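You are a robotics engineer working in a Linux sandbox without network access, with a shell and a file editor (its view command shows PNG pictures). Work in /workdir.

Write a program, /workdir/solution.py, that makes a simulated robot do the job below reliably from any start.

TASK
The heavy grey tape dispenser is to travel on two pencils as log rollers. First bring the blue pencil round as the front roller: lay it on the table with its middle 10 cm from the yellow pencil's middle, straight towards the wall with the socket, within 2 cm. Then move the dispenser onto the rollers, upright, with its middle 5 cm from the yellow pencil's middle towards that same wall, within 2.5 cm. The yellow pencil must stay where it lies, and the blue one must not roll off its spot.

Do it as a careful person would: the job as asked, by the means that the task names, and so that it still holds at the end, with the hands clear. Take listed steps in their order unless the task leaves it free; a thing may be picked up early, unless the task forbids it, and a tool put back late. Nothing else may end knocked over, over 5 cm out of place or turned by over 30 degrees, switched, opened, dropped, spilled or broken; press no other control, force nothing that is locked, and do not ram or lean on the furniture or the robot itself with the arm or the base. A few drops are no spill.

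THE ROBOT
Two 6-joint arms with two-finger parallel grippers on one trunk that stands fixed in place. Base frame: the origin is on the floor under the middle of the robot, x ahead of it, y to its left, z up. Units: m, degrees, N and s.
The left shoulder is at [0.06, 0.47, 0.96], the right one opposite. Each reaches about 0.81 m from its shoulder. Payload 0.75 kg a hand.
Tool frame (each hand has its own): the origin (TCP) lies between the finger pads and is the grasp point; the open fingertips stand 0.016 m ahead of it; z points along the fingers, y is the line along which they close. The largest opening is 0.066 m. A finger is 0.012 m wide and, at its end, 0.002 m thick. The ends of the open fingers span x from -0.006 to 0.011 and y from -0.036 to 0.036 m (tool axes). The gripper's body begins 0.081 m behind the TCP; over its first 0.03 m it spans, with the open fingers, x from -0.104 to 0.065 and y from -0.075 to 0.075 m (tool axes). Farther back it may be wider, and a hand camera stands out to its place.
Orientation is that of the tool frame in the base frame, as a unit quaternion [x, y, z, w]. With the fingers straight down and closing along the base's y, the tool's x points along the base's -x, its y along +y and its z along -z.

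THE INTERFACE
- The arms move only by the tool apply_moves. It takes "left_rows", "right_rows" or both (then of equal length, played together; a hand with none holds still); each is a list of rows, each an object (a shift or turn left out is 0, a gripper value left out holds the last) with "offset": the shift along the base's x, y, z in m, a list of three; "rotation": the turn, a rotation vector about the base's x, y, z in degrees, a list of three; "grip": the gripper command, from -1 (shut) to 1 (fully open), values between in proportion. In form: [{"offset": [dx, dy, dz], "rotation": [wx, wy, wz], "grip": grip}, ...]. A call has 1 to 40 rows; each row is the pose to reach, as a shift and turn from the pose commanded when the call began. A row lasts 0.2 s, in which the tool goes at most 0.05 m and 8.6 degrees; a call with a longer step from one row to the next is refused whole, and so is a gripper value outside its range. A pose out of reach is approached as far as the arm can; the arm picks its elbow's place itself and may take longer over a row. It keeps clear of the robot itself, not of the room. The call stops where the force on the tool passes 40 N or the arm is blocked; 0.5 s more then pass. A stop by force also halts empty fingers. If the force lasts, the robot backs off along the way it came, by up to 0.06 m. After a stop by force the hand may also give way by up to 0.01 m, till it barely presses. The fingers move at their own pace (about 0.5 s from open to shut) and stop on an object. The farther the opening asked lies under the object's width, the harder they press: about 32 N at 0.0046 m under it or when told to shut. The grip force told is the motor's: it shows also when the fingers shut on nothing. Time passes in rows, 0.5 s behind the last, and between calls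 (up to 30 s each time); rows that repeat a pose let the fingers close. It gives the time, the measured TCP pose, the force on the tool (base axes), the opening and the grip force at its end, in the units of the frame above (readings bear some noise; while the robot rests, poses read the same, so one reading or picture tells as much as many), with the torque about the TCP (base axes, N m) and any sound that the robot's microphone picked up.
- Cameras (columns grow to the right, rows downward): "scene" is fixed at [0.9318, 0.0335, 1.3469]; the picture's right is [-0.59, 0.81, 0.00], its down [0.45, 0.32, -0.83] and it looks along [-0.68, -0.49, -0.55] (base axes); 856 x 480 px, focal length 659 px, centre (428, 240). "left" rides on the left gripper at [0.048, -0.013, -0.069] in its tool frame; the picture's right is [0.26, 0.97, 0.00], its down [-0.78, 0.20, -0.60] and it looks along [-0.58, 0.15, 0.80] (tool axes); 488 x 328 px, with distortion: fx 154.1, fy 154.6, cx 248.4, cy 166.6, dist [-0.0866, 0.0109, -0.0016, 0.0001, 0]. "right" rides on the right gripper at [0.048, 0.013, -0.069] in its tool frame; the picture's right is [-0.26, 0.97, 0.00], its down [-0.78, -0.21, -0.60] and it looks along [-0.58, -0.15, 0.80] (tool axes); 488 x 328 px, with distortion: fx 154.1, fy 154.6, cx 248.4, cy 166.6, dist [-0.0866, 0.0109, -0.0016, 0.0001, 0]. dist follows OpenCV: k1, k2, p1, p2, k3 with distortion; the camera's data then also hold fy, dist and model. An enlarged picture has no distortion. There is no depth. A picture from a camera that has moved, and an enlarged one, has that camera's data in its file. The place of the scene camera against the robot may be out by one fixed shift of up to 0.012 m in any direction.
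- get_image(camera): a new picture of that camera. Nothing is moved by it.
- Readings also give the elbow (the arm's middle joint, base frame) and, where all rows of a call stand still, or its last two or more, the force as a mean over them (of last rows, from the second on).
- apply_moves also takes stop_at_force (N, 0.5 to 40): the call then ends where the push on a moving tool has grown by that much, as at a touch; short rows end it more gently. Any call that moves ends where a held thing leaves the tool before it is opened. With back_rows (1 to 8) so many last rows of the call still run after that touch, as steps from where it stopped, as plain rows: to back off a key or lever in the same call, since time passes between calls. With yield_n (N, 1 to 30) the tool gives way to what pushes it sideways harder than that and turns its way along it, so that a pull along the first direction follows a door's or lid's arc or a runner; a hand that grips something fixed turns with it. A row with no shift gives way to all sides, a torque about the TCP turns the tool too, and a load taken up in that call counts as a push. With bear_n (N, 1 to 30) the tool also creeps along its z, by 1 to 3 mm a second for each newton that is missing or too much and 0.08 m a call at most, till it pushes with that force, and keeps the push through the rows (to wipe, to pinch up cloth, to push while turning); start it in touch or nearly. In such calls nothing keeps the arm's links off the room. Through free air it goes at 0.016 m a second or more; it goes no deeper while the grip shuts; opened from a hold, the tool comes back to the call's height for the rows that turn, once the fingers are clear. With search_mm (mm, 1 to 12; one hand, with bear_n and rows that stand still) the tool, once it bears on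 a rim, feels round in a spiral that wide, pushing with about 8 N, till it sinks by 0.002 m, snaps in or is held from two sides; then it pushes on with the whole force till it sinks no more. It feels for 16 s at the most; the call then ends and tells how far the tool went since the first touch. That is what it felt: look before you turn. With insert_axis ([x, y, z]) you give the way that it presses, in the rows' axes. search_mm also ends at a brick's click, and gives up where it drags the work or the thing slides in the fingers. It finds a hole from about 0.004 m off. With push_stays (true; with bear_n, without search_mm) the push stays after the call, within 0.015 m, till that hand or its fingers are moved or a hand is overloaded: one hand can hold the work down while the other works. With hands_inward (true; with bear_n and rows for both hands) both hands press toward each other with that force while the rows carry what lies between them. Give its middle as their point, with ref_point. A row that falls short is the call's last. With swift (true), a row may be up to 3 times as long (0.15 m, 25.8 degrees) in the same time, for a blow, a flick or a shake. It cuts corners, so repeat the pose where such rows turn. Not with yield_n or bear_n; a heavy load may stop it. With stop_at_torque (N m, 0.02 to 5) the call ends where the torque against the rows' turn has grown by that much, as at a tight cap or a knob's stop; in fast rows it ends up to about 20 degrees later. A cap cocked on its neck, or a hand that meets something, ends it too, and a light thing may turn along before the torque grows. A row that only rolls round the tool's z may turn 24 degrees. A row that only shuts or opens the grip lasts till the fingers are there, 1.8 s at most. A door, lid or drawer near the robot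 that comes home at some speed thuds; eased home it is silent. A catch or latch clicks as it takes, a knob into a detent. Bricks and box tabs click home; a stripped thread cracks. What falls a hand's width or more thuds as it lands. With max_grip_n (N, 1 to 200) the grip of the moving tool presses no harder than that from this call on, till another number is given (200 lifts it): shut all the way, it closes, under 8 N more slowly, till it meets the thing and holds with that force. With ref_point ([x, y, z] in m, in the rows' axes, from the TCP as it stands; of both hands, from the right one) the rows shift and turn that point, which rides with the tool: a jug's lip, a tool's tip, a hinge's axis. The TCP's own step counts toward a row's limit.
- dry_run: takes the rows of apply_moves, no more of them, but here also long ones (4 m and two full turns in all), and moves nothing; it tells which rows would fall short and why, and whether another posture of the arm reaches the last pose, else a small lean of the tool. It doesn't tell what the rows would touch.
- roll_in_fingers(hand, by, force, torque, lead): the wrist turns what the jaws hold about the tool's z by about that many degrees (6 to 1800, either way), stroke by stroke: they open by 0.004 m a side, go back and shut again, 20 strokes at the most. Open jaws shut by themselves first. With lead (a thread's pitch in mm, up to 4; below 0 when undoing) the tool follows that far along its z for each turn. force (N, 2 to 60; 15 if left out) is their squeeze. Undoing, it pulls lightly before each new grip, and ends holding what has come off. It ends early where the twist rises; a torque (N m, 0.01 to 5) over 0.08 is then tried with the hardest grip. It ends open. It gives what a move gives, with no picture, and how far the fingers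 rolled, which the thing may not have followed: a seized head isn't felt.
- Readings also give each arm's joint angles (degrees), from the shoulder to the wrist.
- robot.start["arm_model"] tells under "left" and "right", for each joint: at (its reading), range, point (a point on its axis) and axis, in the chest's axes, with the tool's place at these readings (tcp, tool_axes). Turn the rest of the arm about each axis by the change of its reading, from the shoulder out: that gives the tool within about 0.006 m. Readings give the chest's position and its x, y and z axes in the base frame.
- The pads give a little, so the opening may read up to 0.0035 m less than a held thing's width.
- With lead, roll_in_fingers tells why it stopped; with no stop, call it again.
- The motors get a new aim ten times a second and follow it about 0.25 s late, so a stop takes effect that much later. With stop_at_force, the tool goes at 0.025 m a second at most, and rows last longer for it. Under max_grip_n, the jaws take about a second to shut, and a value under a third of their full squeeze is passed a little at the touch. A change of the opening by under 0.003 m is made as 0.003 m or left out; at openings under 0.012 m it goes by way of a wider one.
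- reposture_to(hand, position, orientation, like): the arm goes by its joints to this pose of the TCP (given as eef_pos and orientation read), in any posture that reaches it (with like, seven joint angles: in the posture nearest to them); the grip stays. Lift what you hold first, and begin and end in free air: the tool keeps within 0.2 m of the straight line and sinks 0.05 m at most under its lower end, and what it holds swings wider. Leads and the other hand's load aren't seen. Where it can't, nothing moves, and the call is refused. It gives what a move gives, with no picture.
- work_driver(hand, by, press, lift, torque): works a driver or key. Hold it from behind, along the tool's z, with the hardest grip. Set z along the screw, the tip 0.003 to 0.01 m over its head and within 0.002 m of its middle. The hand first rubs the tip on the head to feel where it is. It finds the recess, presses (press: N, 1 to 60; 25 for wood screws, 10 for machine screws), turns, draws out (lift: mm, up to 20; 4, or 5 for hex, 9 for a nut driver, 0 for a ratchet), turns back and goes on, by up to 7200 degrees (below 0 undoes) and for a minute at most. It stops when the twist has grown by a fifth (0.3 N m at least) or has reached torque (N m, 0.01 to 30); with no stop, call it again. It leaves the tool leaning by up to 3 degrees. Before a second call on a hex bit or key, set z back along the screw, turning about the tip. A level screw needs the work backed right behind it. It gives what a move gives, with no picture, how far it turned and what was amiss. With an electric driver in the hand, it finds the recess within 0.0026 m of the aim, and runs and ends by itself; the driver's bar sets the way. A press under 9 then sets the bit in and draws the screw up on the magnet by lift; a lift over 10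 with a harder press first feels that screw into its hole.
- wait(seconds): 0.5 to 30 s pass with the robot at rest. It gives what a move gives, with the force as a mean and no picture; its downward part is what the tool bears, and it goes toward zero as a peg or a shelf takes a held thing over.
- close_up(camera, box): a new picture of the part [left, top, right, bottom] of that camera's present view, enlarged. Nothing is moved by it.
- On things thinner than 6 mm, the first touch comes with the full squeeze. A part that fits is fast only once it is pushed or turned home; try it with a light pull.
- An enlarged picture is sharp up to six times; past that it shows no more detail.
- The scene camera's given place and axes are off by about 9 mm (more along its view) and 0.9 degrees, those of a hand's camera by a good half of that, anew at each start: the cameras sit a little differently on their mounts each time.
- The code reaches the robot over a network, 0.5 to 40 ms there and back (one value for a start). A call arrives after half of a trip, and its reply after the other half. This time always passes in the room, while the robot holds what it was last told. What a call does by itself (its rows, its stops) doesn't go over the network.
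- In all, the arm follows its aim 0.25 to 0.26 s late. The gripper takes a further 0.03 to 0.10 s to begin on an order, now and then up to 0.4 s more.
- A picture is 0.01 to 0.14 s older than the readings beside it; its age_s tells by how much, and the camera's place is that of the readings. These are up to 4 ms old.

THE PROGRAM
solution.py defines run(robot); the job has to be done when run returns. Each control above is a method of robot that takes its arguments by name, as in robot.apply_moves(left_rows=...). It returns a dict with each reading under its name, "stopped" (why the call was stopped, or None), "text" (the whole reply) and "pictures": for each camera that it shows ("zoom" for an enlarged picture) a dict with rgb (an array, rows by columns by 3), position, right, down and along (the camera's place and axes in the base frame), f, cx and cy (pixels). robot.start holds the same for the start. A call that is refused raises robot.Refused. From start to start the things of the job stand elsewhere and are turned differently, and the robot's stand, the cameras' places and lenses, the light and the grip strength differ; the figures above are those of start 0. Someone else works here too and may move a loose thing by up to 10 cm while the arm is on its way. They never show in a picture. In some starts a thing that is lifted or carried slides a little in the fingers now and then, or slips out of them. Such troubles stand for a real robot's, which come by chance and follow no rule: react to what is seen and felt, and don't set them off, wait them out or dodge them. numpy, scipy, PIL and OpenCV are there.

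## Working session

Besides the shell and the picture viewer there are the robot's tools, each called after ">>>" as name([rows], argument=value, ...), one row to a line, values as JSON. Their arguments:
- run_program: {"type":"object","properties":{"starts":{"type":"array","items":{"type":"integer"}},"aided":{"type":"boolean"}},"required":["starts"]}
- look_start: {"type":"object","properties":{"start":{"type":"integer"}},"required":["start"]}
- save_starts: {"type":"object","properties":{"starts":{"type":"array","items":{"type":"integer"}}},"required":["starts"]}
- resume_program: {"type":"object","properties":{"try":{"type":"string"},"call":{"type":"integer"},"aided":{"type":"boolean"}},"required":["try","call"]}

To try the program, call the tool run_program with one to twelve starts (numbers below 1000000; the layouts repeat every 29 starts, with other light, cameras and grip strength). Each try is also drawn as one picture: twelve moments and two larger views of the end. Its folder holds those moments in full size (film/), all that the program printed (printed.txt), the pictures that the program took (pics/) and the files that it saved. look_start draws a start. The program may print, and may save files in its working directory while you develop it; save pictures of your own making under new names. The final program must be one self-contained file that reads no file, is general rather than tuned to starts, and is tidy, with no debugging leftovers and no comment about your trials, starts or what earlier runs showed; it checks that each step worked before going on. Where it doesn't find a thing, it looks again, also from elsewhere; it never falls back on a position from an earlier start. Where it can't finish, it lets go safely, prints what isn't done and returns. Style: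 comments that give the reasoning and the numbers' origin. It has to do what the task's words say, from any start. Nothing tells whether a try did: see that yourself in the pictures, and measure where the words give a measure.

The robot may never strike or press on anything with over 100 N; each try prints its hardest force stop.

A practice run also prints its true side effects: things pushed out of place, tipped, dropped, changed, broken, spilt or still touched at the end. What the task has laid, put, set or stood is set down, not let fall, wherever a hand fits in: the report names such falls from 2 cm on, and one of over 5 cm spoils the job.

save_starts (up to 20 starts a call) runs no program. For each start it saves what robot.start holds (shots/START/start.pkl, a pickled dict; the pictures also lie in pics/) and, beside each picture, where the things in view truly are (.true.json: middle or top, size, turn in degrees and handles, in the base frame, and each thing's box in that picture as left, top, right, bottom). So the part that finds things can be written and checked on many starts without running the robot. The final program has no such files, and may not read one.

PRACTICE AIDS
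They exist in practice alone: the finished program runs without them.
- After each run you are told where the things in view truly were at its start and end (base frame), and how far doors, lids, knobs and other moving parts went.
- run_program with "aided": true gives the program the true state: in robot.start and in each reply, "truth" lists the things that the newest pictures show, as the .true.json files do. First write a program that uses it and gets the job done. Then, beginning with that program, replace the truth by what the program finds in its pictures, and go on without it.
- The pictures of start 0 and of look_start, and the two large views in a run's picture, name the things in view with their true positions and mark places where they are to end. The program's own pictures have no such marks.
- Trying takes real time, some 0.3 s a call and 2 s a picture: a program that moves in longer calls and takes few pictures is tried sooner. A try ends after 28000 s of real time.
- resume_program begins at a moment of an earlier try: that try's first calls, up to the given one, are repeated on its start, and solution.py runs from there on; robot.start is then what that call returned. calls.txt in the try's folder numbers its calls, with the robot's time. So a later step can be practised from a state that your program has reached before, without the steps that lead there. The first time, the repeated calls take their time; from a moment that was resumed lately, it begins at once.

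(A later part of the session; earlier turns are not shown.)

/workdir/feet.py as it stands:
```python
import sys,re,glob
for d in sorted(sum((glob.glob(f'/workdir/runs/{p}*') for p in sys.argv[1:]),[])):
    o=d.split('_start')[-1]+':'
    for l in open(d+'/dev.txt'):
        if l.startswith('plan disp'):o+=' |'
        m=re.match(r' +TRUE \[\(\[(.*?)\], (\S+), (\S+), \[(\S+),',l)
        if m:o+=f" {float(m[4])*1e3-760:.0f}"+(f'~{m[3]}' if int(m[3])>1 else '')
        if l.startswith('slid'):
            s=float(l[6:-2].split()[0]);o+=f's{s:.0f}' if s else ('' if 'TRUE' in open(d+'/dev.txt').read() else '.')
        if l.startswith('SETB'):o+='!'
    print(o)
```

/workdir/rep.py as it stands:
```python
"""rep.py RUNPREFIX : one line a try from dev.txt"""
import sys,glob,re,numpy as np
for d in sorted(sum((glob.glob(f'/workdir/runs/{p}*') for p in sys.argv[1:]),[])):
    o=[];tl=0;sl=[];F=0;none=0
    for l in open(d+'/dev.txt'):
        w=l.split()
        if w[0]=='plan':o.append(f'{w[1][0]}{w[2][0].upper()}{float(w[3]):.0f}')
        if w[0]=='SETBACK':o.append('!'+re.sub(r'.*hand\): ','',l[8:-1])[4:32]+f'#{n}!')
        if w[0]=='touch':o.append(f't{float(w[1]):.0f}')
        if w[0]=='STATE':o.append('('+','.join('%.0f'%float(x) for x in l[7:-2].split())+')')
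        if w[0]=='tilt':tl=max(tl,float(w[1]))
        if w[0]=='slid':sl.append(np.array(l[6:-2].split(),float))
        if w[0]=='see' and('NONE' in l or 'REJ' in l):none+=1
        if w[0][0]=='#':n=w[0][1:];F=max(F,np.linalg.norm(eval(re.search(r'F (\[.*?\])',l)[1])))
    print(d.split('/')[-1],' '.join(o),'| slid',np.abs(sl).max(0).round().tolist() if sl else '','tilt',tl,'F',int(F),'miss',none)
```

>>> run_program(starts=[174,201,202,204,205,206,207,208,209,210,211,212], aided=true)

```text
start 174: the program ran to its end; ended at 349 s after 318 calls; force stops 0; side effects: none; picture: runs/019_start174/film.png
truly, at the start (base frame, m): pencil middle [0.42, -0.776, 0.764], turned -135.0 degrees; table front strip top [0.392, -0.704, 0.76], turned -135.0 degrees; tape dispenser middle [0.689, -0.421, 0.796], turned -45.0 degrees; pencil middle [0.507, -0.575, 0.764], turned -135.0 degrees
truly, at the end (base frame, m): pencil middle [0.58, -0.645, 0.764], turned -135.0 degrees; table front strip top [0.392, -0.704, 0.76], turned -135.0 degrees; tape dispenser middle [0.549, -0.61, 0.803], turned -44.0 degrees; pencil middle [0.508, -0.576, 0.764], turned -135.0 degrees
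Done.
calls 318 t 349.4 off [1.1, 3.3, 7.2]

start 201: the program ran to its end; ended at 154 s after 171 calls; force stops 0; side effects: none; picture: runs/019_start201/film.png
truly, at the start (base frame, m): pencil middle [0.447, -0.183, 0.764], turned -90.0 degrees; table front strip top [0.375, -0.22, 0.76], turned -90.0 degrees; tape dispenser middle [0.351, 0.159, 0.796], turned 0.0 degrees; pencil middle [0.356, -0.087, 0.764], turned -90.0 degrees; water brush middle [0.564, -0.169, 0.772], turned 147.0 degrees; blue card middle [0.585, 0.135, 0.76], its own corners [[0.526, 0.172, 0.76], [0.531, 0.09, 0.76], [0.644, 0.098, 0.76], [0.639, 0.18, 0.76]], 100% lying open; pen cap middle [0.596, -0.05, 0.771], turned -103.0 degrees; gift box lid middle [0.585, 0.28, 0.788], turned -94.0 degrees; brush head middle [0.62, -0.128, 0.772], turned 151.0 degrees; gift box middle [0.585, 0.28, 0.776], turned -94.0 degrees; blank white card middle [0.567, -0.416, 0.765], its own corners [[0.525, -0.472, 0.765], [0.607, -0.473, 0.765], [0.609, -0.36, 0.765], [0.527, -0.359, 0.765]], 100% lying open; harbour brush pen middle [0.638, -0.02, 0.77], turned -105.0 degrees; lagoon brush pen middle [0.656, -0.013, 0.77], turned 72.0 degrees; flamingo card middle [0.669, -0.148, 0.765], its own corners [[0.607, -0.115, 0.765], [0.618, -0.197, 0.765], [0.73, -0.181, 0.765], [0.719, -0.1, 0.765]], 100% lying open; melon brush pen middle [0.649, -0.064, 0.77], turned -103.0 degrees; foxglove brush pen middle [0.663, -0.04, 0.77], turned -95.0 degrees
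truly, at the end (base frame, m): pencil middle [0.446, -0.083, 0.764], turned -91.0 degrees; table front strip top [0.375, -0.22, 0.76], turned -90.0 degrees; tape dispenser middle [0.411, -0.093, 0.803], turned -7.0 degrees; pencil middle [0.366, -0.099, 0.764], turned -86.0 degrees; blank white card middle [0.567, -0.416, 0.765], its own corners [[0.525, -0.472, 0.765], [0.607, -0.473, 0.765], [0.609, -0.36, 0.765], [0.527, -0.359, 0.765]], 100% lying open; sponge middle [0.58, -0.575, 0.776]
Setback: the dispenser has been moved
Done.
calls 171 t 153.7 off [15.2, 10.0, 9.1]

start 202: the program ran to its end; ended at 147 s after 170 calls; force stops 0; side effects: none; picture: runs/019_start202/film.png
truly, at the start (base frame, m): pencil middle [0.399, -0.115, 0.764], turned -90.0 degrees; table front strip top [0.325, -0.17, 0.76], turned -90.0 degrees; tape dispenser middle [0.397, 0.202, 0.796], turned 0.0 degrees; pencil middle [0.322, -0.032, 0.764], turned -90.0 degrees; water brush middle [0.514, -0.119, 0.772], turned 147.0 degrees; brush head middle [0.57, -0.078, 0.772], turned 151.0 degrees; pen cap middle [0.546, 0.0, 0.771], turned -103.0 degrees; pen cap middle [0.556, 0.011, 0.771], turned 74.0 degrees; pen cap middle [0.536, 0.046, 0.771], turned -105.0 degrees; pen cap middle [0.56, 0.025, 0.771], turned -95.0 degrees; pen cap middle [0.553, 0.054, 0.771], turned 72.0 degrees; blue card middle [0.535, 0.185, 0.76], its own corners [[0.476, 0.222, 0.76], [0.481, 0.14, 0.76], [0.594, 0.148, 0.76], [0.589, 0.23, 0.76]], 100% lying open; flamingo card middle [0.619, -0.098, 0.765], its own corners [[0.557, -0.065, 0.765], [0.568, -0.147, 0.765], [0.68, -0.131, 0.765], [0.669, -0.05, 0.765]], 100% lying open; melon brush pen middle [0.599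, -0.014, 0.77], turned -103.0 degrees; blank white card middle [0.517, -0.366, 0.765], its own corners [[0.475, -0.422, 0.765], [0.557, -0.423, 0.765], [0.559, -0.31, 0.765], [0.477, -0.309, 0.765]], 100% lying open; harbour brush pen middle [0.588, 0.03, 0.77], turned -105.0 degrees
truly, at the end (base frame, m): pencil middle [0.425, -0.037, 0.764], turned -90.0 degrees; table front strip top [0.325, -0.17, 0.76], turned -90.0 degrees; tape dispenser middle [0.373, -0.031, 0.803], turned 1.0 degrees; pencil middle [0.323, -0.032, 0.764], turned -90.0 degrees; tumbler middle [0.54, 0.47, 0.806], turned -90.0 degrees; sponge middle [0.53, -0.525, 0.776]; blank white card middle [0.517, -0.366, 0.765], its own corners [[0.475, -0.422, 0.765], [0.557, -0.423, 0.765], [0.559, -0.31, 0.765], [0.477, -0.309, 0.765]], 100% lying open; gift box lid middle [0.535, 0.33, 0.788], turned -94.0 degrees; gift box middle [0.535, 0.33, 0.776], turned -94.0 degrees
Done.
calls 170 t 146.9 off [1.0, 5.9, 1.6]

start 204: the program ran to its end; ended at 214 s after 202 calls; force stops 0; side effects: none; picture: runs/019_start204/film.png
truly, at the start (base frame, m): pencil middle [0.401, -0.181, 0.764], turned -90.0 degrees; table front strip top [0.325, -0.17, 0.76], turned -90.0 degrees; tape dispenser middle [0.343, 0.127, 0.796], turned 0.0 degrees; pencil middle [0.321, -0.034, 0.764], turned -90.0 degrees; pen cap middle [0.536, 0.046, 0.771], turned -105.0 degrees; pen cap middle [0.553, 0.054, 0.771], turned 72.0 degrees; blue card middle [0.535, 0.185, 0.76], its own corners [[0.476, 0.222, 0.76], [0.481, 0.14, 0.76], [0.594, 0.148, 0.76], [0.589, 0.23, 0.76]], 100% lying open; pen cap middle [0.56, 0.025, 0.771], turned -95.0 degrees; pen cap middle [0.546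, 0.0, 0.771], turned -103.0 degrees; pen cap middle [0.556, 0.011, 0.771], turned 74.0 degrees; harbour brush pen middle [0.588, 0.03, 0.77], turned -105.0 degrees; water brush middle [0.514, -0.119, 0.772], turned 147.0 degrees; lagoon brush pen middle [0.606, 0.038, 0.77], turned 72.0 degrees; blank white card middle [0.517, -0.366, 0.765], its own corners [[0.475, -0.422, 0.765], [0.557, -0.423, 0.765], [0.559, -0.31, 0.765], [0.477, -0.309, 0.765]], 100% lying open; melon brush pen middle [0.599, -0.014, 0.77], turned -103.0 degrees; gift box lid middle [0.535, 0.33, 0.788], turned -94.0 degrees
truly, at the end (base frame, m): pencil middle [0.428, -0.032, 0.764], turned -87.0 degrees; table front strip top [0.325, -0.17, 0.76], turned -90.0 degrees; tape dispenser middle [0.371, -0.038, 0.803], turned 1.0 degrees; pencil middle [0.322, -0.036, 0.764], turned -90.0 degrees; tumbler middle [0.54, 0.47, 0.806], turned -90.0 degrees; sponge middle [0.53, -0.525, 0.776]; blank white card middle [0.517, -0.366, 0.765], its own corners [[0.475, -0.422, 0.765], [0.557, -0.423, 0.765], [0.559, -0.31, 0.765], [0.477, -0.309, 0.765]], 100% lying open; gift box lid middle [0.535, 0.33, 0.788], turned -94.0 degrees; gift box middle [0.535, 0.33, 0.776], turned -94.0 degrees
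Done.
calls 202 t 213.4 off [2.2, 7.7, 3.6]

start 205: the program ran to its end; ended at 157 s after 177 calls; force stops 0; side effects: none; picture: runs/019_start205/film.png
truly, at the start (base frame, m): pencil middle [0.399, -0.14, 0.764], turned -90.0 degrees; table front strip top [0.325, -0.17, 0.76], turned -90.0 degrees; tape dispenser middle [0.381, 0.13, 0.796], turned 0.0 degrees; pencil middle [0.322, -0.006, 0.764], turned -90.0 degrees; blue card middle [0.535, 0.185, 0.76], its own corners [[0.476, 0.222, 0.76], [0.481, 0.14, 0.76], [0.594, 0.148, 0.76], [0.589, 0.23, 0.76]], 100% lying open; gift box lid middle [0.535, 0.33, 0.788], turned -94.0 degrees; gift box middle [0.535, 0.33, 0.776], turned -94.0 degrees; rubber stamp middle [0.655, 0.26, 0.772], turned -96.0 degrees; water brush middle [0.514, -0.119, 0.772], turned 147.0 degrees; melon brush pen middle [0.599, -0.014, 0.77], turned -103.0 degrees; rosehip brush pen middle [0.609, -0.003, 0.77], turned 74.0 degrees; rubber stamp middle [0.655, 0.335, 0.772], turned -91.0 degrees; brush head middle [0.57, -0.078, 0.772], turned 151.0 degrees; tumbler middle [0.54, 0.47, 0.806], turned -90.0 degrees; rubber stamp middle [0.655, 0.41, 0.772], turned -86.0 degrees; blank white card middle [0.517, -0.366, 0.765], its own corners [[0.475, -0.422, 0.765], [0.557, -0.423, 0.765], [0.559, -0.31, 0.765], [0.477, -0.309, 0.765]], 100% lying open
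truly, at the end (base frame, m): pencil middle [0.42, -0.005, 0.764], turned -90.0 degrees; table front strip top [0.325, -0.17, 0.76], turned -90.0 degrees; tape dispenser middle [0.376, -0.008, 0.803], turned 0.0 degrees; pencil middle [0.323, -0.007, 0.764], turned -90.0 degrees; tumbler middle [0.54, 0.47, 0.806], turned -90.0 degrees; sponge middle [0.53, -0.525, 0.776]; gift box lid middle [0.535, 0.33, 0.788], turned -94.0 degrees; blank white card middle [0.517, -0.366, 0.765], its own corners [[0.475, -0.422, 0.765], [0.557, -0.423, 0.765], [0.559, -0.31, 0.765], [0.477, -0.309, 0.765]], 100% lying open; gift box middle [0.535, 0.33, 0.776], turned -94.0 degrees; measuring jug middle [0.67, 0.58, 0.832], turned 10.0 degrees
Setback: the dispenser has been moved
Done.
calls 177 t 156.8 off [0.9, 2.1, 3.3]

start 206: the program ran to its end; ended at 136 s after 150 calls; force stops 0; side effects: none; picture: runs/019_start206/film.png
truly, at the start (base frame, m): pencil middle [0.396, -0.111, 0.764], turned -90.0 degrees; table front strip top [0.325, -0.07, 0.76], turned -90.0 degrees; tape dispenser middle [0.341, 0.205, 0.796], turned 0.0 degrees; pencil middle [0.301, 0.068, 0.764], turned -90.0 degrees; gift box lid middle [0.535, 0.43, 0.788], turned -94.0 degrees; blue card middle [0.535, 0.285, 0.76], its own corners [[0.476, 0.322, 0.76], [0.481, 0.24, 0.76], [0.594, 0.248, 0.76], [0.589, 0.33, 0.76]], 100% lying open; gift box middle [0.535, 0.43, 0.776], turned -94.0 degrees; pen cap middle [0.536, 0.146, 0.771], turned -105.0 degrees; pen cap middle [0.553, 0.154, 0.771], turned 72.0 degrees; rubber stamp middle [0.655, 0.36, 0.772], turned -96.0 degrees; tumbler middle [0.54, 0.57, 0.806], turned -90.0 degrees; rubber stamp middle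 [0.655, 0.435, 0.772], turned -91.0 degrees; water brush middle [0.514, -0.019, 0.772], turned 147.0 degrees; pen cap middle [0.56, 0.125, 0.771], turned -95.0 degrees; water brush cap middle [0.66, 0.215, 0.78], turned -90.0 degrees; pen cap middle [0.556, 0.111, 0.771], turned 74.0 degrees
truly, at the end (base frame, m): pencil middle [0.399, 0.058, 0.764], turned -89.0 degrees; table front strip top [0.325, -0.07, 0.76], turned -90.0 degrees; tape dispenser middle [0.35, 0.069, 0.803], turned -1.0 degrees; pencil middle [0.302, 0.055, 0.764], turned -88.0 degrees; gift box lid middle [0.535, 0.43, 0.788], turned -94.0 degrees; gift box middle [0.535, 0.43, 0.776], turned -94.0 degrees; tumbler middle [0.54, 0.57, 0.806], turned -90.0 degrees; sponge middle [0.53, -0.425, 0.776]; blue card middle [0.535, 0.285, 0.76], its own corners [[0.476, 0.322, 0.76], [0.481, 0.24, 0.76], [0.594, 0.248, 0.76], [0.589, 0.33, 0.76]], 100% lying open; blank white card middle [0.517, -0.266, 0.765], its own corners [[0.475, -0.322, 0.765], [0.557, -0.323, 0.765], [0.559, -0.21, 0.765], [0.477, -0.209, 0.765]], 100% lying open
Done.
calls 150 t 135.7 off [12.6, 10.0, 0.2]

start 207: the program ran to its end; ended at 239 s after 247 calls; force stops 0; side effects: none; picture: runs/019_start207/film.png
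truly, at the start (base frame, m): pencil middle [0.457, -0.106, 0.764], turned -90.0 degrees; table front strip top [0.375, -0.17, 0.76], turned -90.0 degrees; tape dispenser middle [0.42, 0.194, 0.796], turned 0.0 degrees; pencil middle [0.366, -0.03, 0.764], turned -90.0 degrees; water brush middle [0.564, -0.119, 0.772], turned 147.0 degrees; pen cap middle [0.586, 0.046, 0.771], turned -105.0 degrees; blue card middle [0.585, 0.185, 0.76], its own corners [[0.526, 0.222, 0.76], [0.531, 0.14, 0.76], [0.644, 0.148, 0.76], [0.639, 0.23, 0.76]], 100% lying open; pen cap middle [0.603, 0.054, 0.771], turned 72.0 degrees; pen cap middle [0.596, 0.0, 0.771], turned -103.0 degrees; pen cap middle [0.61, 0.025, 0.771], turned -95.0 degrees; brush head middle [0.62, -0.078, 0.772], turned 151.0 degrees; pen cap middle [0.606, 0.011, 0.771], turned 74.0 degrees; gift box lid middle [0.585, 0.33, 0.788], turned -94.0 degrees; gift box middle [0.585, 0.33, 0.776], turned -94.0 degrees; harbour brush pen middle [0.638, 0.03, 0.77], turned -105.0 degrees; lagoon brush pen middle [0.656, 0.038, 0.77], turned 72.0 degrees
truly, at the end (base frame, m): pencil middle [0.464, -0.031, 0.764], turned -92.0 degrees; table front strip top [0.375, -0.17, 0.76], turned -90.0 degrees; tape dispenser middle [0.421, -0.035, 0.803], turned -2.0 degrees; pencil middle [0.368, -0.031, 0.764], turned -91.0 degrees; tumbler middle [0.59, 0.47, 0.806], turned -90.0 degrees; sponge middle [0.58, -0.525, 0.776]; blank white card middle [0.567, -0.366, 0.765], its own corners [[0.525, -0.422, 0.765], [0.607, -0.423, 0.765], [0.609, -0.31, 0.765], [0.527, -0.309, 0.765]], 100% lying open; gift box lid middle [0.585, 0.33, 0.788], turned -94.0 degrees; gift box middle [0.585, 0.33, 0.776], turned -94.0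 degrees
Setback: the dispenser has been moved
Done.
calls 247 t 238.6 off [2.0, 2.2, 6.6]

start 208: the program ran to its end; ended at 184 s after 208 calls; force stops 0; side effects: none; picture: runs/019_start208/film.png
truly, at the start (base frame, m): pencil middle [0.478, -0.151, 0.764], turned -90.0 degrees; table front strip top [0.375, -0.22, 0.76], turned -90.0 degrees; tape dispenser middle [0.349, 0.167, 0.796], turned 0.0 degrees; pencil middle [0.38, -0.051, 0.764], turned -90.0 degrees; water brush middle [0.564, -0.169, 0.772], turned 147.0 degrees; brush head middle [0.62, -0.128, 0.772], turned 151.0 degrees; pen cap middle [0.596, -0.05, 0.771], turned -103.0 degrees; pen cap middle [0.606, -0.039, 0.771], turned 74.0 degrees; pen cap middle [0.586, -0.004, 0.771], turned -105.0 degrees; pen cap middle [0.61, -0.025, 0.771], turned -95.0 degrees; blue card middle [0.585, 0.135, 0.76], its own corners [[0.526, 0.172, 0.76], [0.531, 0.09, 0.76], [0.644, 0.098, 0.76], [0.639, 0.18, 0.76]], 100% lying open; pen cap middle [0.603, 0.004, 0.771], turned 72.0 degrees; flamingo card middle [0.669, -0.148, 0.765], its own corners [[0.607, -0.115, 0.765], [0.618, -0.197, 0.765], [0.73, -0.181, 0.765], [0.719, -0.1, 0.765]], 100% lying open; melon brush pen middle [0.649, -0.064, 0.77], turned -103.0 degrees; harbour brush pen middle [0.638, -0.02, 0.77], turned -105.0 degrees; blank white card middle [0.567, -0.416, 0.765], its own corners [[0.525, -0.472, 0.765], [0.607, -0.473, 0.765], [0.609, -0.36, 0.765], [0.527, -0.359, 0.765]], 100% lying open
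truly, at the end (base frame, m): pencil middle [0.481, -0.057, 0.764], turned -90.0 degrees; table front strip top [0.375, -0.22, 0.76], turned -90.0 degrees; tape dispenser middle [0.433, -0.049, 0.803], turned -2.0 degrees; pencil middle [0.383, -0.051, 0.764], turned -90.0 degrees; tumbler middle [0.59, 0.42, 0.806], turned -90.0 degrees; blank white card middle [0.567, -0.416, 0.765], its own corners [[0.525, -0.472, 0.765], [0.607, -0.473, 0.765], [0.609, -0.36, 0.765], [0.527, -0.359, 0.765]], 100% lying open; sponge middle [0.58, -0.575, 0.776]; gift box lid middle [0.585, 0.28, 0.788], turned -94.0 degrees
Setback: the dispenser has slid in the fingers
Done.
calls 208 t 183.8 off [2.2, 5.4, 5.3]

start 209: the program ran to its end; ended at 195 s after 229 calls; force stops 0; side effects: none; picture: runs/019_start209/film.png
truly, at the start (base frame, m): pencil middle [0.401, -0.209, 0.764], turned -90.0 degrees; table front strip top [0.325, -0.17, 0.76], turned -90.0 degrees; tape dispenser middle [0.366, 0.213, 0.796], turned 0.0 degrees; pencil middle [0.326, -0.005, 0.764], turned -90.0 degrees; blue card middle [0.535, 0.185, 0.76], its own corners [[0.476, 0.222, 0.76], [0.481, 0.14, 0.76], [0.594, 0.148, 0.76], [0.589, 0.23, 0.76]], 100% lying open; gift box lid middle [0.535, 0.33, 0.788], turned -94.0 degrees; water brush middle [0.514, -0.119, 0.772], turned 147.0 degrees; gift box middle [0.535, 0.33, 0.776], turned -94.0 degrees; pen cap middle [0.536, 0.046, 0.771], turned -105.0 degrees; pen cap middle [0.553, 0.054, 0.771], turned 72.0 degrees; pen cap middle [0.56, 0.025, 0.771], turned -95.0 degrees; brush head middle [0.57, -0.078, 0.772], turned 151.0 degrees; pen cap middle [0.556, 0.011, 0.771], turned 74.0 degrees; pen cap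 middle [0.546, 0.0, 0.771], turned -103.0 degrees; blank white card middle [0.517, -0.366, 0.765], its own corners [[0.475, -0.422, 0.765], [0.557, -0.423, 0.765], [0.559, -0.31, 0.765], [0.477, -0.309, 0.765]], 100% lying open; harbour brush pen middle [0.588, 0.03, 0.77], turned -105.0 degrees
truly, at the end (base frame, m): pencil middle [0.429, -0.001, 0.764], turned -91.0 degrees; table front strip top [0.325, -0.17, 0.76], turned -90.0 degrees; tape dispenser middle [0.38, -0.009, 0.803], turned 1.0 degrees; pencil middle [0.326, -0.005, 0.764], turned -90.0 degrees; tumbler middle [0.54, 0.47, 0.806], turned -90.0 degrees; sponge middle [0.53, -0.525, 0.776]; blank white card middle [0.517, -0.366, 0.765], its own corners [[0.475, -0.422, 0.765], [0.557, -0.423, 0.765], [0.559, -0.31, 0.765], [0.477, -0.309, 0.765]], 100% lying open; gift box lid middle [0.535, 0.33, 0.788], turned -94.0 degrees; gift box middle [0.535, 0.33, 0.776], turned -94.0 degrees
Setback: the dispenser has slid in the fingers
Setback: the dispenser has been moved
Done.
calls 229 t 194.8 off [0.6, 4.6, 4.5]

start 210: the program ran to its end; ended at 138 s after 159 calls; force stops 0; side effects: none; picture: runs/019_start210/film.png
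truly, at the start (base frame, m): pencil middle [0.423, -0.169, 0.764], turned -90.0 degrees; table front strip top [0.325, -0.12, 0.76], turned -90.0 degrees; tape dispenser middle [0.385, 0.242, 0.796], turned 0.0 degrees; pencil middle [0.33, 0.03, 0.764], turned -90.0 degrees; blue card middle [0.535, 0.235, 0.76], its own corners [[0.476, 0.272, 0.76], [0.481, 0.19, 0.76], [0.594, 0.198, 0.76], [0.589, 0.28, 0.76]], 100% lying open; pen cap middle [0.536, 0.096, 0.771], turned -105.0 degrees; gift box lid middle [0.535, 0.38, 0.788], turned -94.0 degrees; pen cap middle [0.553, 0.104, 0.771], turned 72.0 degrees; water brush middle [0.514, -0.069, 0.772], turned 147.0 degrees; gift box middle [0.535, 0.38, 0.776], turned -94.0 degrees; pen cap middle [0.56, 0.075, 0.771], turned -95.0 degrees; pen cap middle [0.546, 0.05, 0.771], turned -103.0 degrees; pen cap middle [0.556, 0.061, 0.771], turned 74.0 degrees; harbour brush pen middle [0.589, 0.08, 0.77], turned -105.0 degrees; brush head middle [0.57, -0.028, 0.772], turned 151.0 degrees; lagoon brush pen middle [0.606, 0.087, 0.77], turned 72.0 degrees
truly, at the end (base frame, m): pencil middle [0.423, 0.028, 0.764], turned -90.0 degrees; table front strip top [0.325, -0.12, 0.76], turned -90.0 degrees; tape dispenser middle [0.389, 0.028, 0.803], turned 1.0 degrees; pencil middle [0.331, 0.029, 0.764], turned -90.0 degrees; tumbler middle [0.54, 0.52, 0.806], turned -90.0 degrees; gift box lid middle [0.535, 0.38, 0.788], turned -94.0 degrees; sponge middle [0.53, -0.475, 0.776]; gift box middle [0.535, 0.38, 0.776], turned -94.0 degrees; blank white card middle [0.517, -0.316, 0.765], its own corners [[0.475, -0.372, 0.765], [0.557, -0.373, 0.765], [0.559, -0.26, 0.765], [0.477, -0.259, 0.765]], 100% lying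 open; blue card middle [0.535, 0.235, 0.76], its own corners [[0.476, 0.272, 0.76], [0.481, 0.19, 0.76], [0.594, 0.198, 0.76], [0.589, 0.28, 0.76]], 100% lying open
Done.
calls 159 t 138.1 off [1.4, 6.9, 8.2]

start 211: the program ran to its end; ended at 126 s after 136 calls; force stops 0; side effects: none; picture: runs/019_start211/film.png
truly, at the start (base frame, m): pencil middle [0.393, -0.201, 0.764], turned -90.0 degrees; table front strip top [0.325, -0.17, 0.76], turned -90.0 degrees; tape dispenser middle [0.387, 0.115, 0.796], turned 0.0 degrees; pencil middle [0.295, -0.014, 0.764], turned -90.0 degrees; water brush middle [0.514, -0.119, 0.772], turned 147.0 degrees; pen cap middle [0.536, 0.046, 0.771], turned -105.0 degrees; pen cap middle [0.553, 0.054, 0.771], turned 72.0 degrees; pen cap middle [0.546, 0.0, 0.771], turned -103.0 degrees; blue card middle [0.535, 0.185, 0.76], its own corners [[0.476, 0.222, 0.76], [0.481, 0.14, 0.76], [0.594, 0.148, 0.76], [0.589, 0.23, 0.76]], 100% lying open; blank white card middle [0.517, -0.366, 0.765], its own corners [[0.475, -0.422, 0.765], [0.557, -0.423, 0.765], [0.559, -0.31, 0.765], [0.477, -0.309, 0.765]], 100% lying open; pen cap middle [0.556, 0.011, 0.771], turned 74.0 degrees; brush head middle [0.57, -0.078, 0.772], turned 151.0 degrees; harbour brush pen middle [0.588, 0.03, 0.77], turned -105.0 degrees; lagoon brush pen middle [0.606, 0.037, 0.77], turned 72.0 degrees; melon brush pen middle [0.599, -0.014, 0.77], turned -103.0 degrees; gift box lid middle [0.535, 0.33, 0.788], turned -94.0 degrees
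truly, at the end (base frame, m): pencil middle [0.393, -0.011, 0.764], turned -91.0 degrees; table front strip top [0.325, -0.17, 0.76], turned -90.0 degrees; tape dispenser middle [0.341, -0.016, 0.803], turned 1.0 degrees; pencil middle [0.295, -0.015, 0.764], turned -90.0 degrees; tumbler middle [0.54, 0.47, 0.806], turned -90.0 degrees; sponge middle [0.53, -0.525, 0.776]; blank white card middle [0.517, -0.366, 0.765], its own corners [[0.475, -0.422, 0.765], [0.557, -0.423, 0.765], [0.559, -0.31, 0.765], [0.477, -0.309, 0.765]], 100% lying open; gift box lid middle [0.535, 0.33, 0.788], turned -94.0 degrees; gift box middle [0.535, 0.33, 0.776], turned -94.0 degrees
Done.
calls 136 t 125.9 off [1.0, 2.8, 4.1]

start 212: the program ran to its end; ended at 223 s after 240 calls; force stops 0; side effects: none; picture: runs/019_start212/film.png
truly, at the start (base frame, m): pencil middle [0.415, -0.186, 0.764], turned -90.0 degrees; table front strip top [0.325, -0.22, 0.76], turned -90.0 degrees; tape dispenser middle [0.287, 0.078, 0.796], turned 0.0 degrees; pencil middle [0.319, -0.05, 0.764], turned -90.0 degrees; water brush middle [0.514, -0.169, 0.772], turned 147.0 degrees; brush head middle [0.57, -0.128, 0.772], turned 151.0 degrees; pen cap middle [0.546, -0.05, 0.771], turned -103.0 degrees; blue card middle [0.535, 0.135, 0.76], its own corners [[0.476, 0.172, 0.76], [0.481, 0.09, 0.76], [0.594, 0.098, 0.76], [0.589, 0.18, 0.76]], 100% lying open; pen cap middle [0.536, -0.004, 0.771], turned -105.0 degrees; pen cap middle [0.556, -0.039, 0.771], turned 74.0 degrees; pen cap middle [0.553, 0.004, 0.771], turned 72.0 degrees; pen cap middle [0.56, -0.025, 0.771], turned -95.0 degrees; gift box lid middle [0.535, 0.28, 0.788], turned -94.0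 degrees; flamingo card middle [0.619, -0.148, 0.765], its own corners [[0.557, -0.115, 0.765], [0.568, -0.197, 0.765], [0.68, -0.181, 0.765], [0.669, -0.1, 0.765]], 100% lying open; melon brush pen middle [0.599, -0.064, 0.77], turned -103.0 degrees; gift box middle [0.535, 0.28, 0.776], turned -94.0 degrees
truly, at the end (base frame, m): pencil middle [0.426, -0.058, 0.764], turned -90.0 degrees; table front strip top [0.325, -0.22, 0.76], turned -90.0 degrees; tape dispenser middle [0.371, -0.055, 0.803], turned -1.0 degrees; pencil middle [0.32, -0.05, 0.764], turned -90.0 degrees; tumbler middle [0.54, 0.42, 0.806], turned -90.0 degrees; blank white card middle [0.517, -0.416, 0.765], its own corners [[0.475, -0.472, 0.765], [0.557, -0.473, 0.765], [0.559, -0.36, 0.765], [0.477, -0.359, 0.765]], 100% lying open; sponge middle [0.53, -0.575, 0.776]; gift box lid middle [0.535, 0.28, 0.788], turned -94.0 degrees; gift box middle [0.535, 0.28, 0.776], turned -94.0 degrees; measuring jug middle [0.67, 0.53, 0.832], turned 10.0 degrees
Setback: the dispenser has been moved
Done.
calls 240 t 223.0 off [1.7, 11.0, 4.7]
```

```bash
cd /workdir && python3 rep.py 019 && python3 feet.py 019 2>&1 | tail -80; wc -l src/*
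```

```text
019_start174 (0,206,240) bR0 t5 t6 (0,2,240) dR28 t-2 (0,2,140) dR28 t2 (1,2,6) (1,3,7) | slid [0.0, 0.0] tilt 0 F 33 miss 103
019_start201 (0,96,252) bR0 t5 t5 (0,8,252) dL28 !dispenser has been moved#63! (0,8,163) dL28 t3 (12,12,6) (15,10,9) | slid [0.0, 0.0] tilt 6.0 F 33 miss 12
019_start202 (0,87,236) bR0 t6 t6 (0,5,236) dL8 t1 (1,6,2) (1,6,2) | slid [0.0, 0.0] tilt 0.2 F 36 miss 5
019_start204 (0,150,174) bR0 (0,149,165) bR0 t2 t3 (0,4,164) dL12 t-4 (1,6,4) (2,8,4) | slid [16.0, 0.0] tilt 1.9 F 34 miss 29
019_start205 (0,136,137) bR4 t4 t4 (0,1,136) dL0 !dispenser has been moved#64! (0,1,204) dL0 t-1 (0,1,3) (1,2,3) | slid [0.0, 0.0] tilt 0 F 34 miss 4
019_start206 (0,179,137) bR20 t3 t5 (0,3,137) dL0 t1 (7,5,5) (13,10,0) | slid [28.0, 0.0] tilt 0 F 30 miss 4
019_start207 (0,76,222) bR8 t4 t3 (0,2,223) dL20 !dispenser has been moved#102! (0,2,317) dL20 t-0 (2,1,6) (2,2,7) | slid [0.0, 0.0] tilt 0 F 34 miss 33
019_start208 (0,99,230) bR12 t-1 t-1 (0,4,231) dL28 !dispenser has slid in the fi#105! t-5 (1,5,164) dL28 t2 (3,7,5) (2,5,5) | slid [20.0, 0.0] tilt 1.3 F 30 miss 10
019_start209 (0,206,218) bR8 t3 t4 (0,6,218) dL0 !dispenser has slid in the fi#94! t-1 (0,6,176) dL0 !dispenser has been moved#115! (1,6,225) dL0 t3 (0,5,4) (1,5,4) | slid [20.0, 0.0] tilt 0 F 40 miss 4
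019_start210 (0,199,211) bR16 t6 t6 (0,7,211) dL0 t1 (1,7,8) (1,7,8) | slid [0.0, 0.0] tilt 0 F 31 miss 3
019_start211 (0,187,135) bR0 t4 t4 (0,6,135) dL0 t-0 (1,3,4) (1,3,4) | slid [0.0, 0.0] tilt 0 F 32 miss 0
019_start212 (0,136,161) bR0 t2 t2 (0,5,158) dL20 !dispenser has been moved#137! (0,5,171) dL20 t-1 (1,10,3) (2,11,5) | slid [0.0, 0.0] tilt 0 F 31 miss 64
174: | | 0 5 16 15 14 15 14 15 15 14 14 15 16 14 15 16 13 15 15 14 15 15 15
201: |! | 0 12 15~2 20~2 16 15 15 14 15 15 15 14 14~2 13 15 14 14 14 13 14 15~2 14 14 14~3 10~5 6~6
202: | 0 13 19 22 17 16 16 15 17 16 15 17 16 17 16 16 16 16 16 15 16 16 16 15 16 14 16 15 16 16 14 16 14 15 15 16 14
204: | 0 14 19 21 18 17 16 17 18 17 17 17 17 17 17 18 16 17 16 7s14 17~3s14 19s14 20~2s14 19s14 21s14 20s14 20s14 20~2s16
205: |! | 0 14 17 19 16 15~2 16 16 15 15~2 16 16~2 16 16 17 15 16 16 15 16 16~2 17 16~2 17 15 17 16 17 15~2 18 15~2 18 16
206: | 0 13 18 20 18 9s6 9s6 0s28 7~2s28 16s28 20s28 14s28 14s28 15s28 14s28 15s28 14s28 14s28 14s28 15s28 14s28 15s28 14s28 14s28 15s28
207: |! | 0 16 17 19 18 17 17 16 17 17 17 17 18 16 17 17 16 17 16 16 16 17 16 17 16 17 16 17 16 17 15 17 16 17 16 17 16 16 16 16 17 16 16 17 17 15 16 16 17
208: | 0 13 18 21 17 17 17 16 17 17 16 0s20! | 0 13 17 21~2 15 15 15 16 14 15 15 16 15 15 15 15 14 17 14 16 14 16 14 16 15 15 13~2
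209: | 0 14 17 19 18 17 17 15 0s20! |! | 0 13 18 18 17 16 14 16 15 16 16 14 16 15 17 14 16 15 16 15 16 14 16 15 11s4 10s6 17s6 12s6 14s6 12s6 13s6 13s6 13s6 12s6 13s6 13s6 13s6
210: | 0 14 18 22 16 17 17 16 16 16 17 16 17 16 16 17 15 16 17 16 17 15 16 17 16 16 16 15 17 15 16 16 15 16
211: | 0 12 18 19 22 16 16 16 16 17 17 16 17 16 17 17 17 17 16 17 17 17 18
212: |! | 0 11 14 20 14 16 14 16 14 15 14 14 16 15 15 15 15 15 15 16 15 16 14 16 15 16 16 16
   92 src/a_geom.py
   84 src/b_view.py
  111 src/c_pencil.py
  207 src/d_disp.py
   36 src/e_tips.py
   47 src/f_kin.py
   97 src/g_belief.py
  165 src/h_arm.py
   91 src/i_eyes.py
  484 src/j_job.py
   32 src/z_dev.py
 1446 total
```

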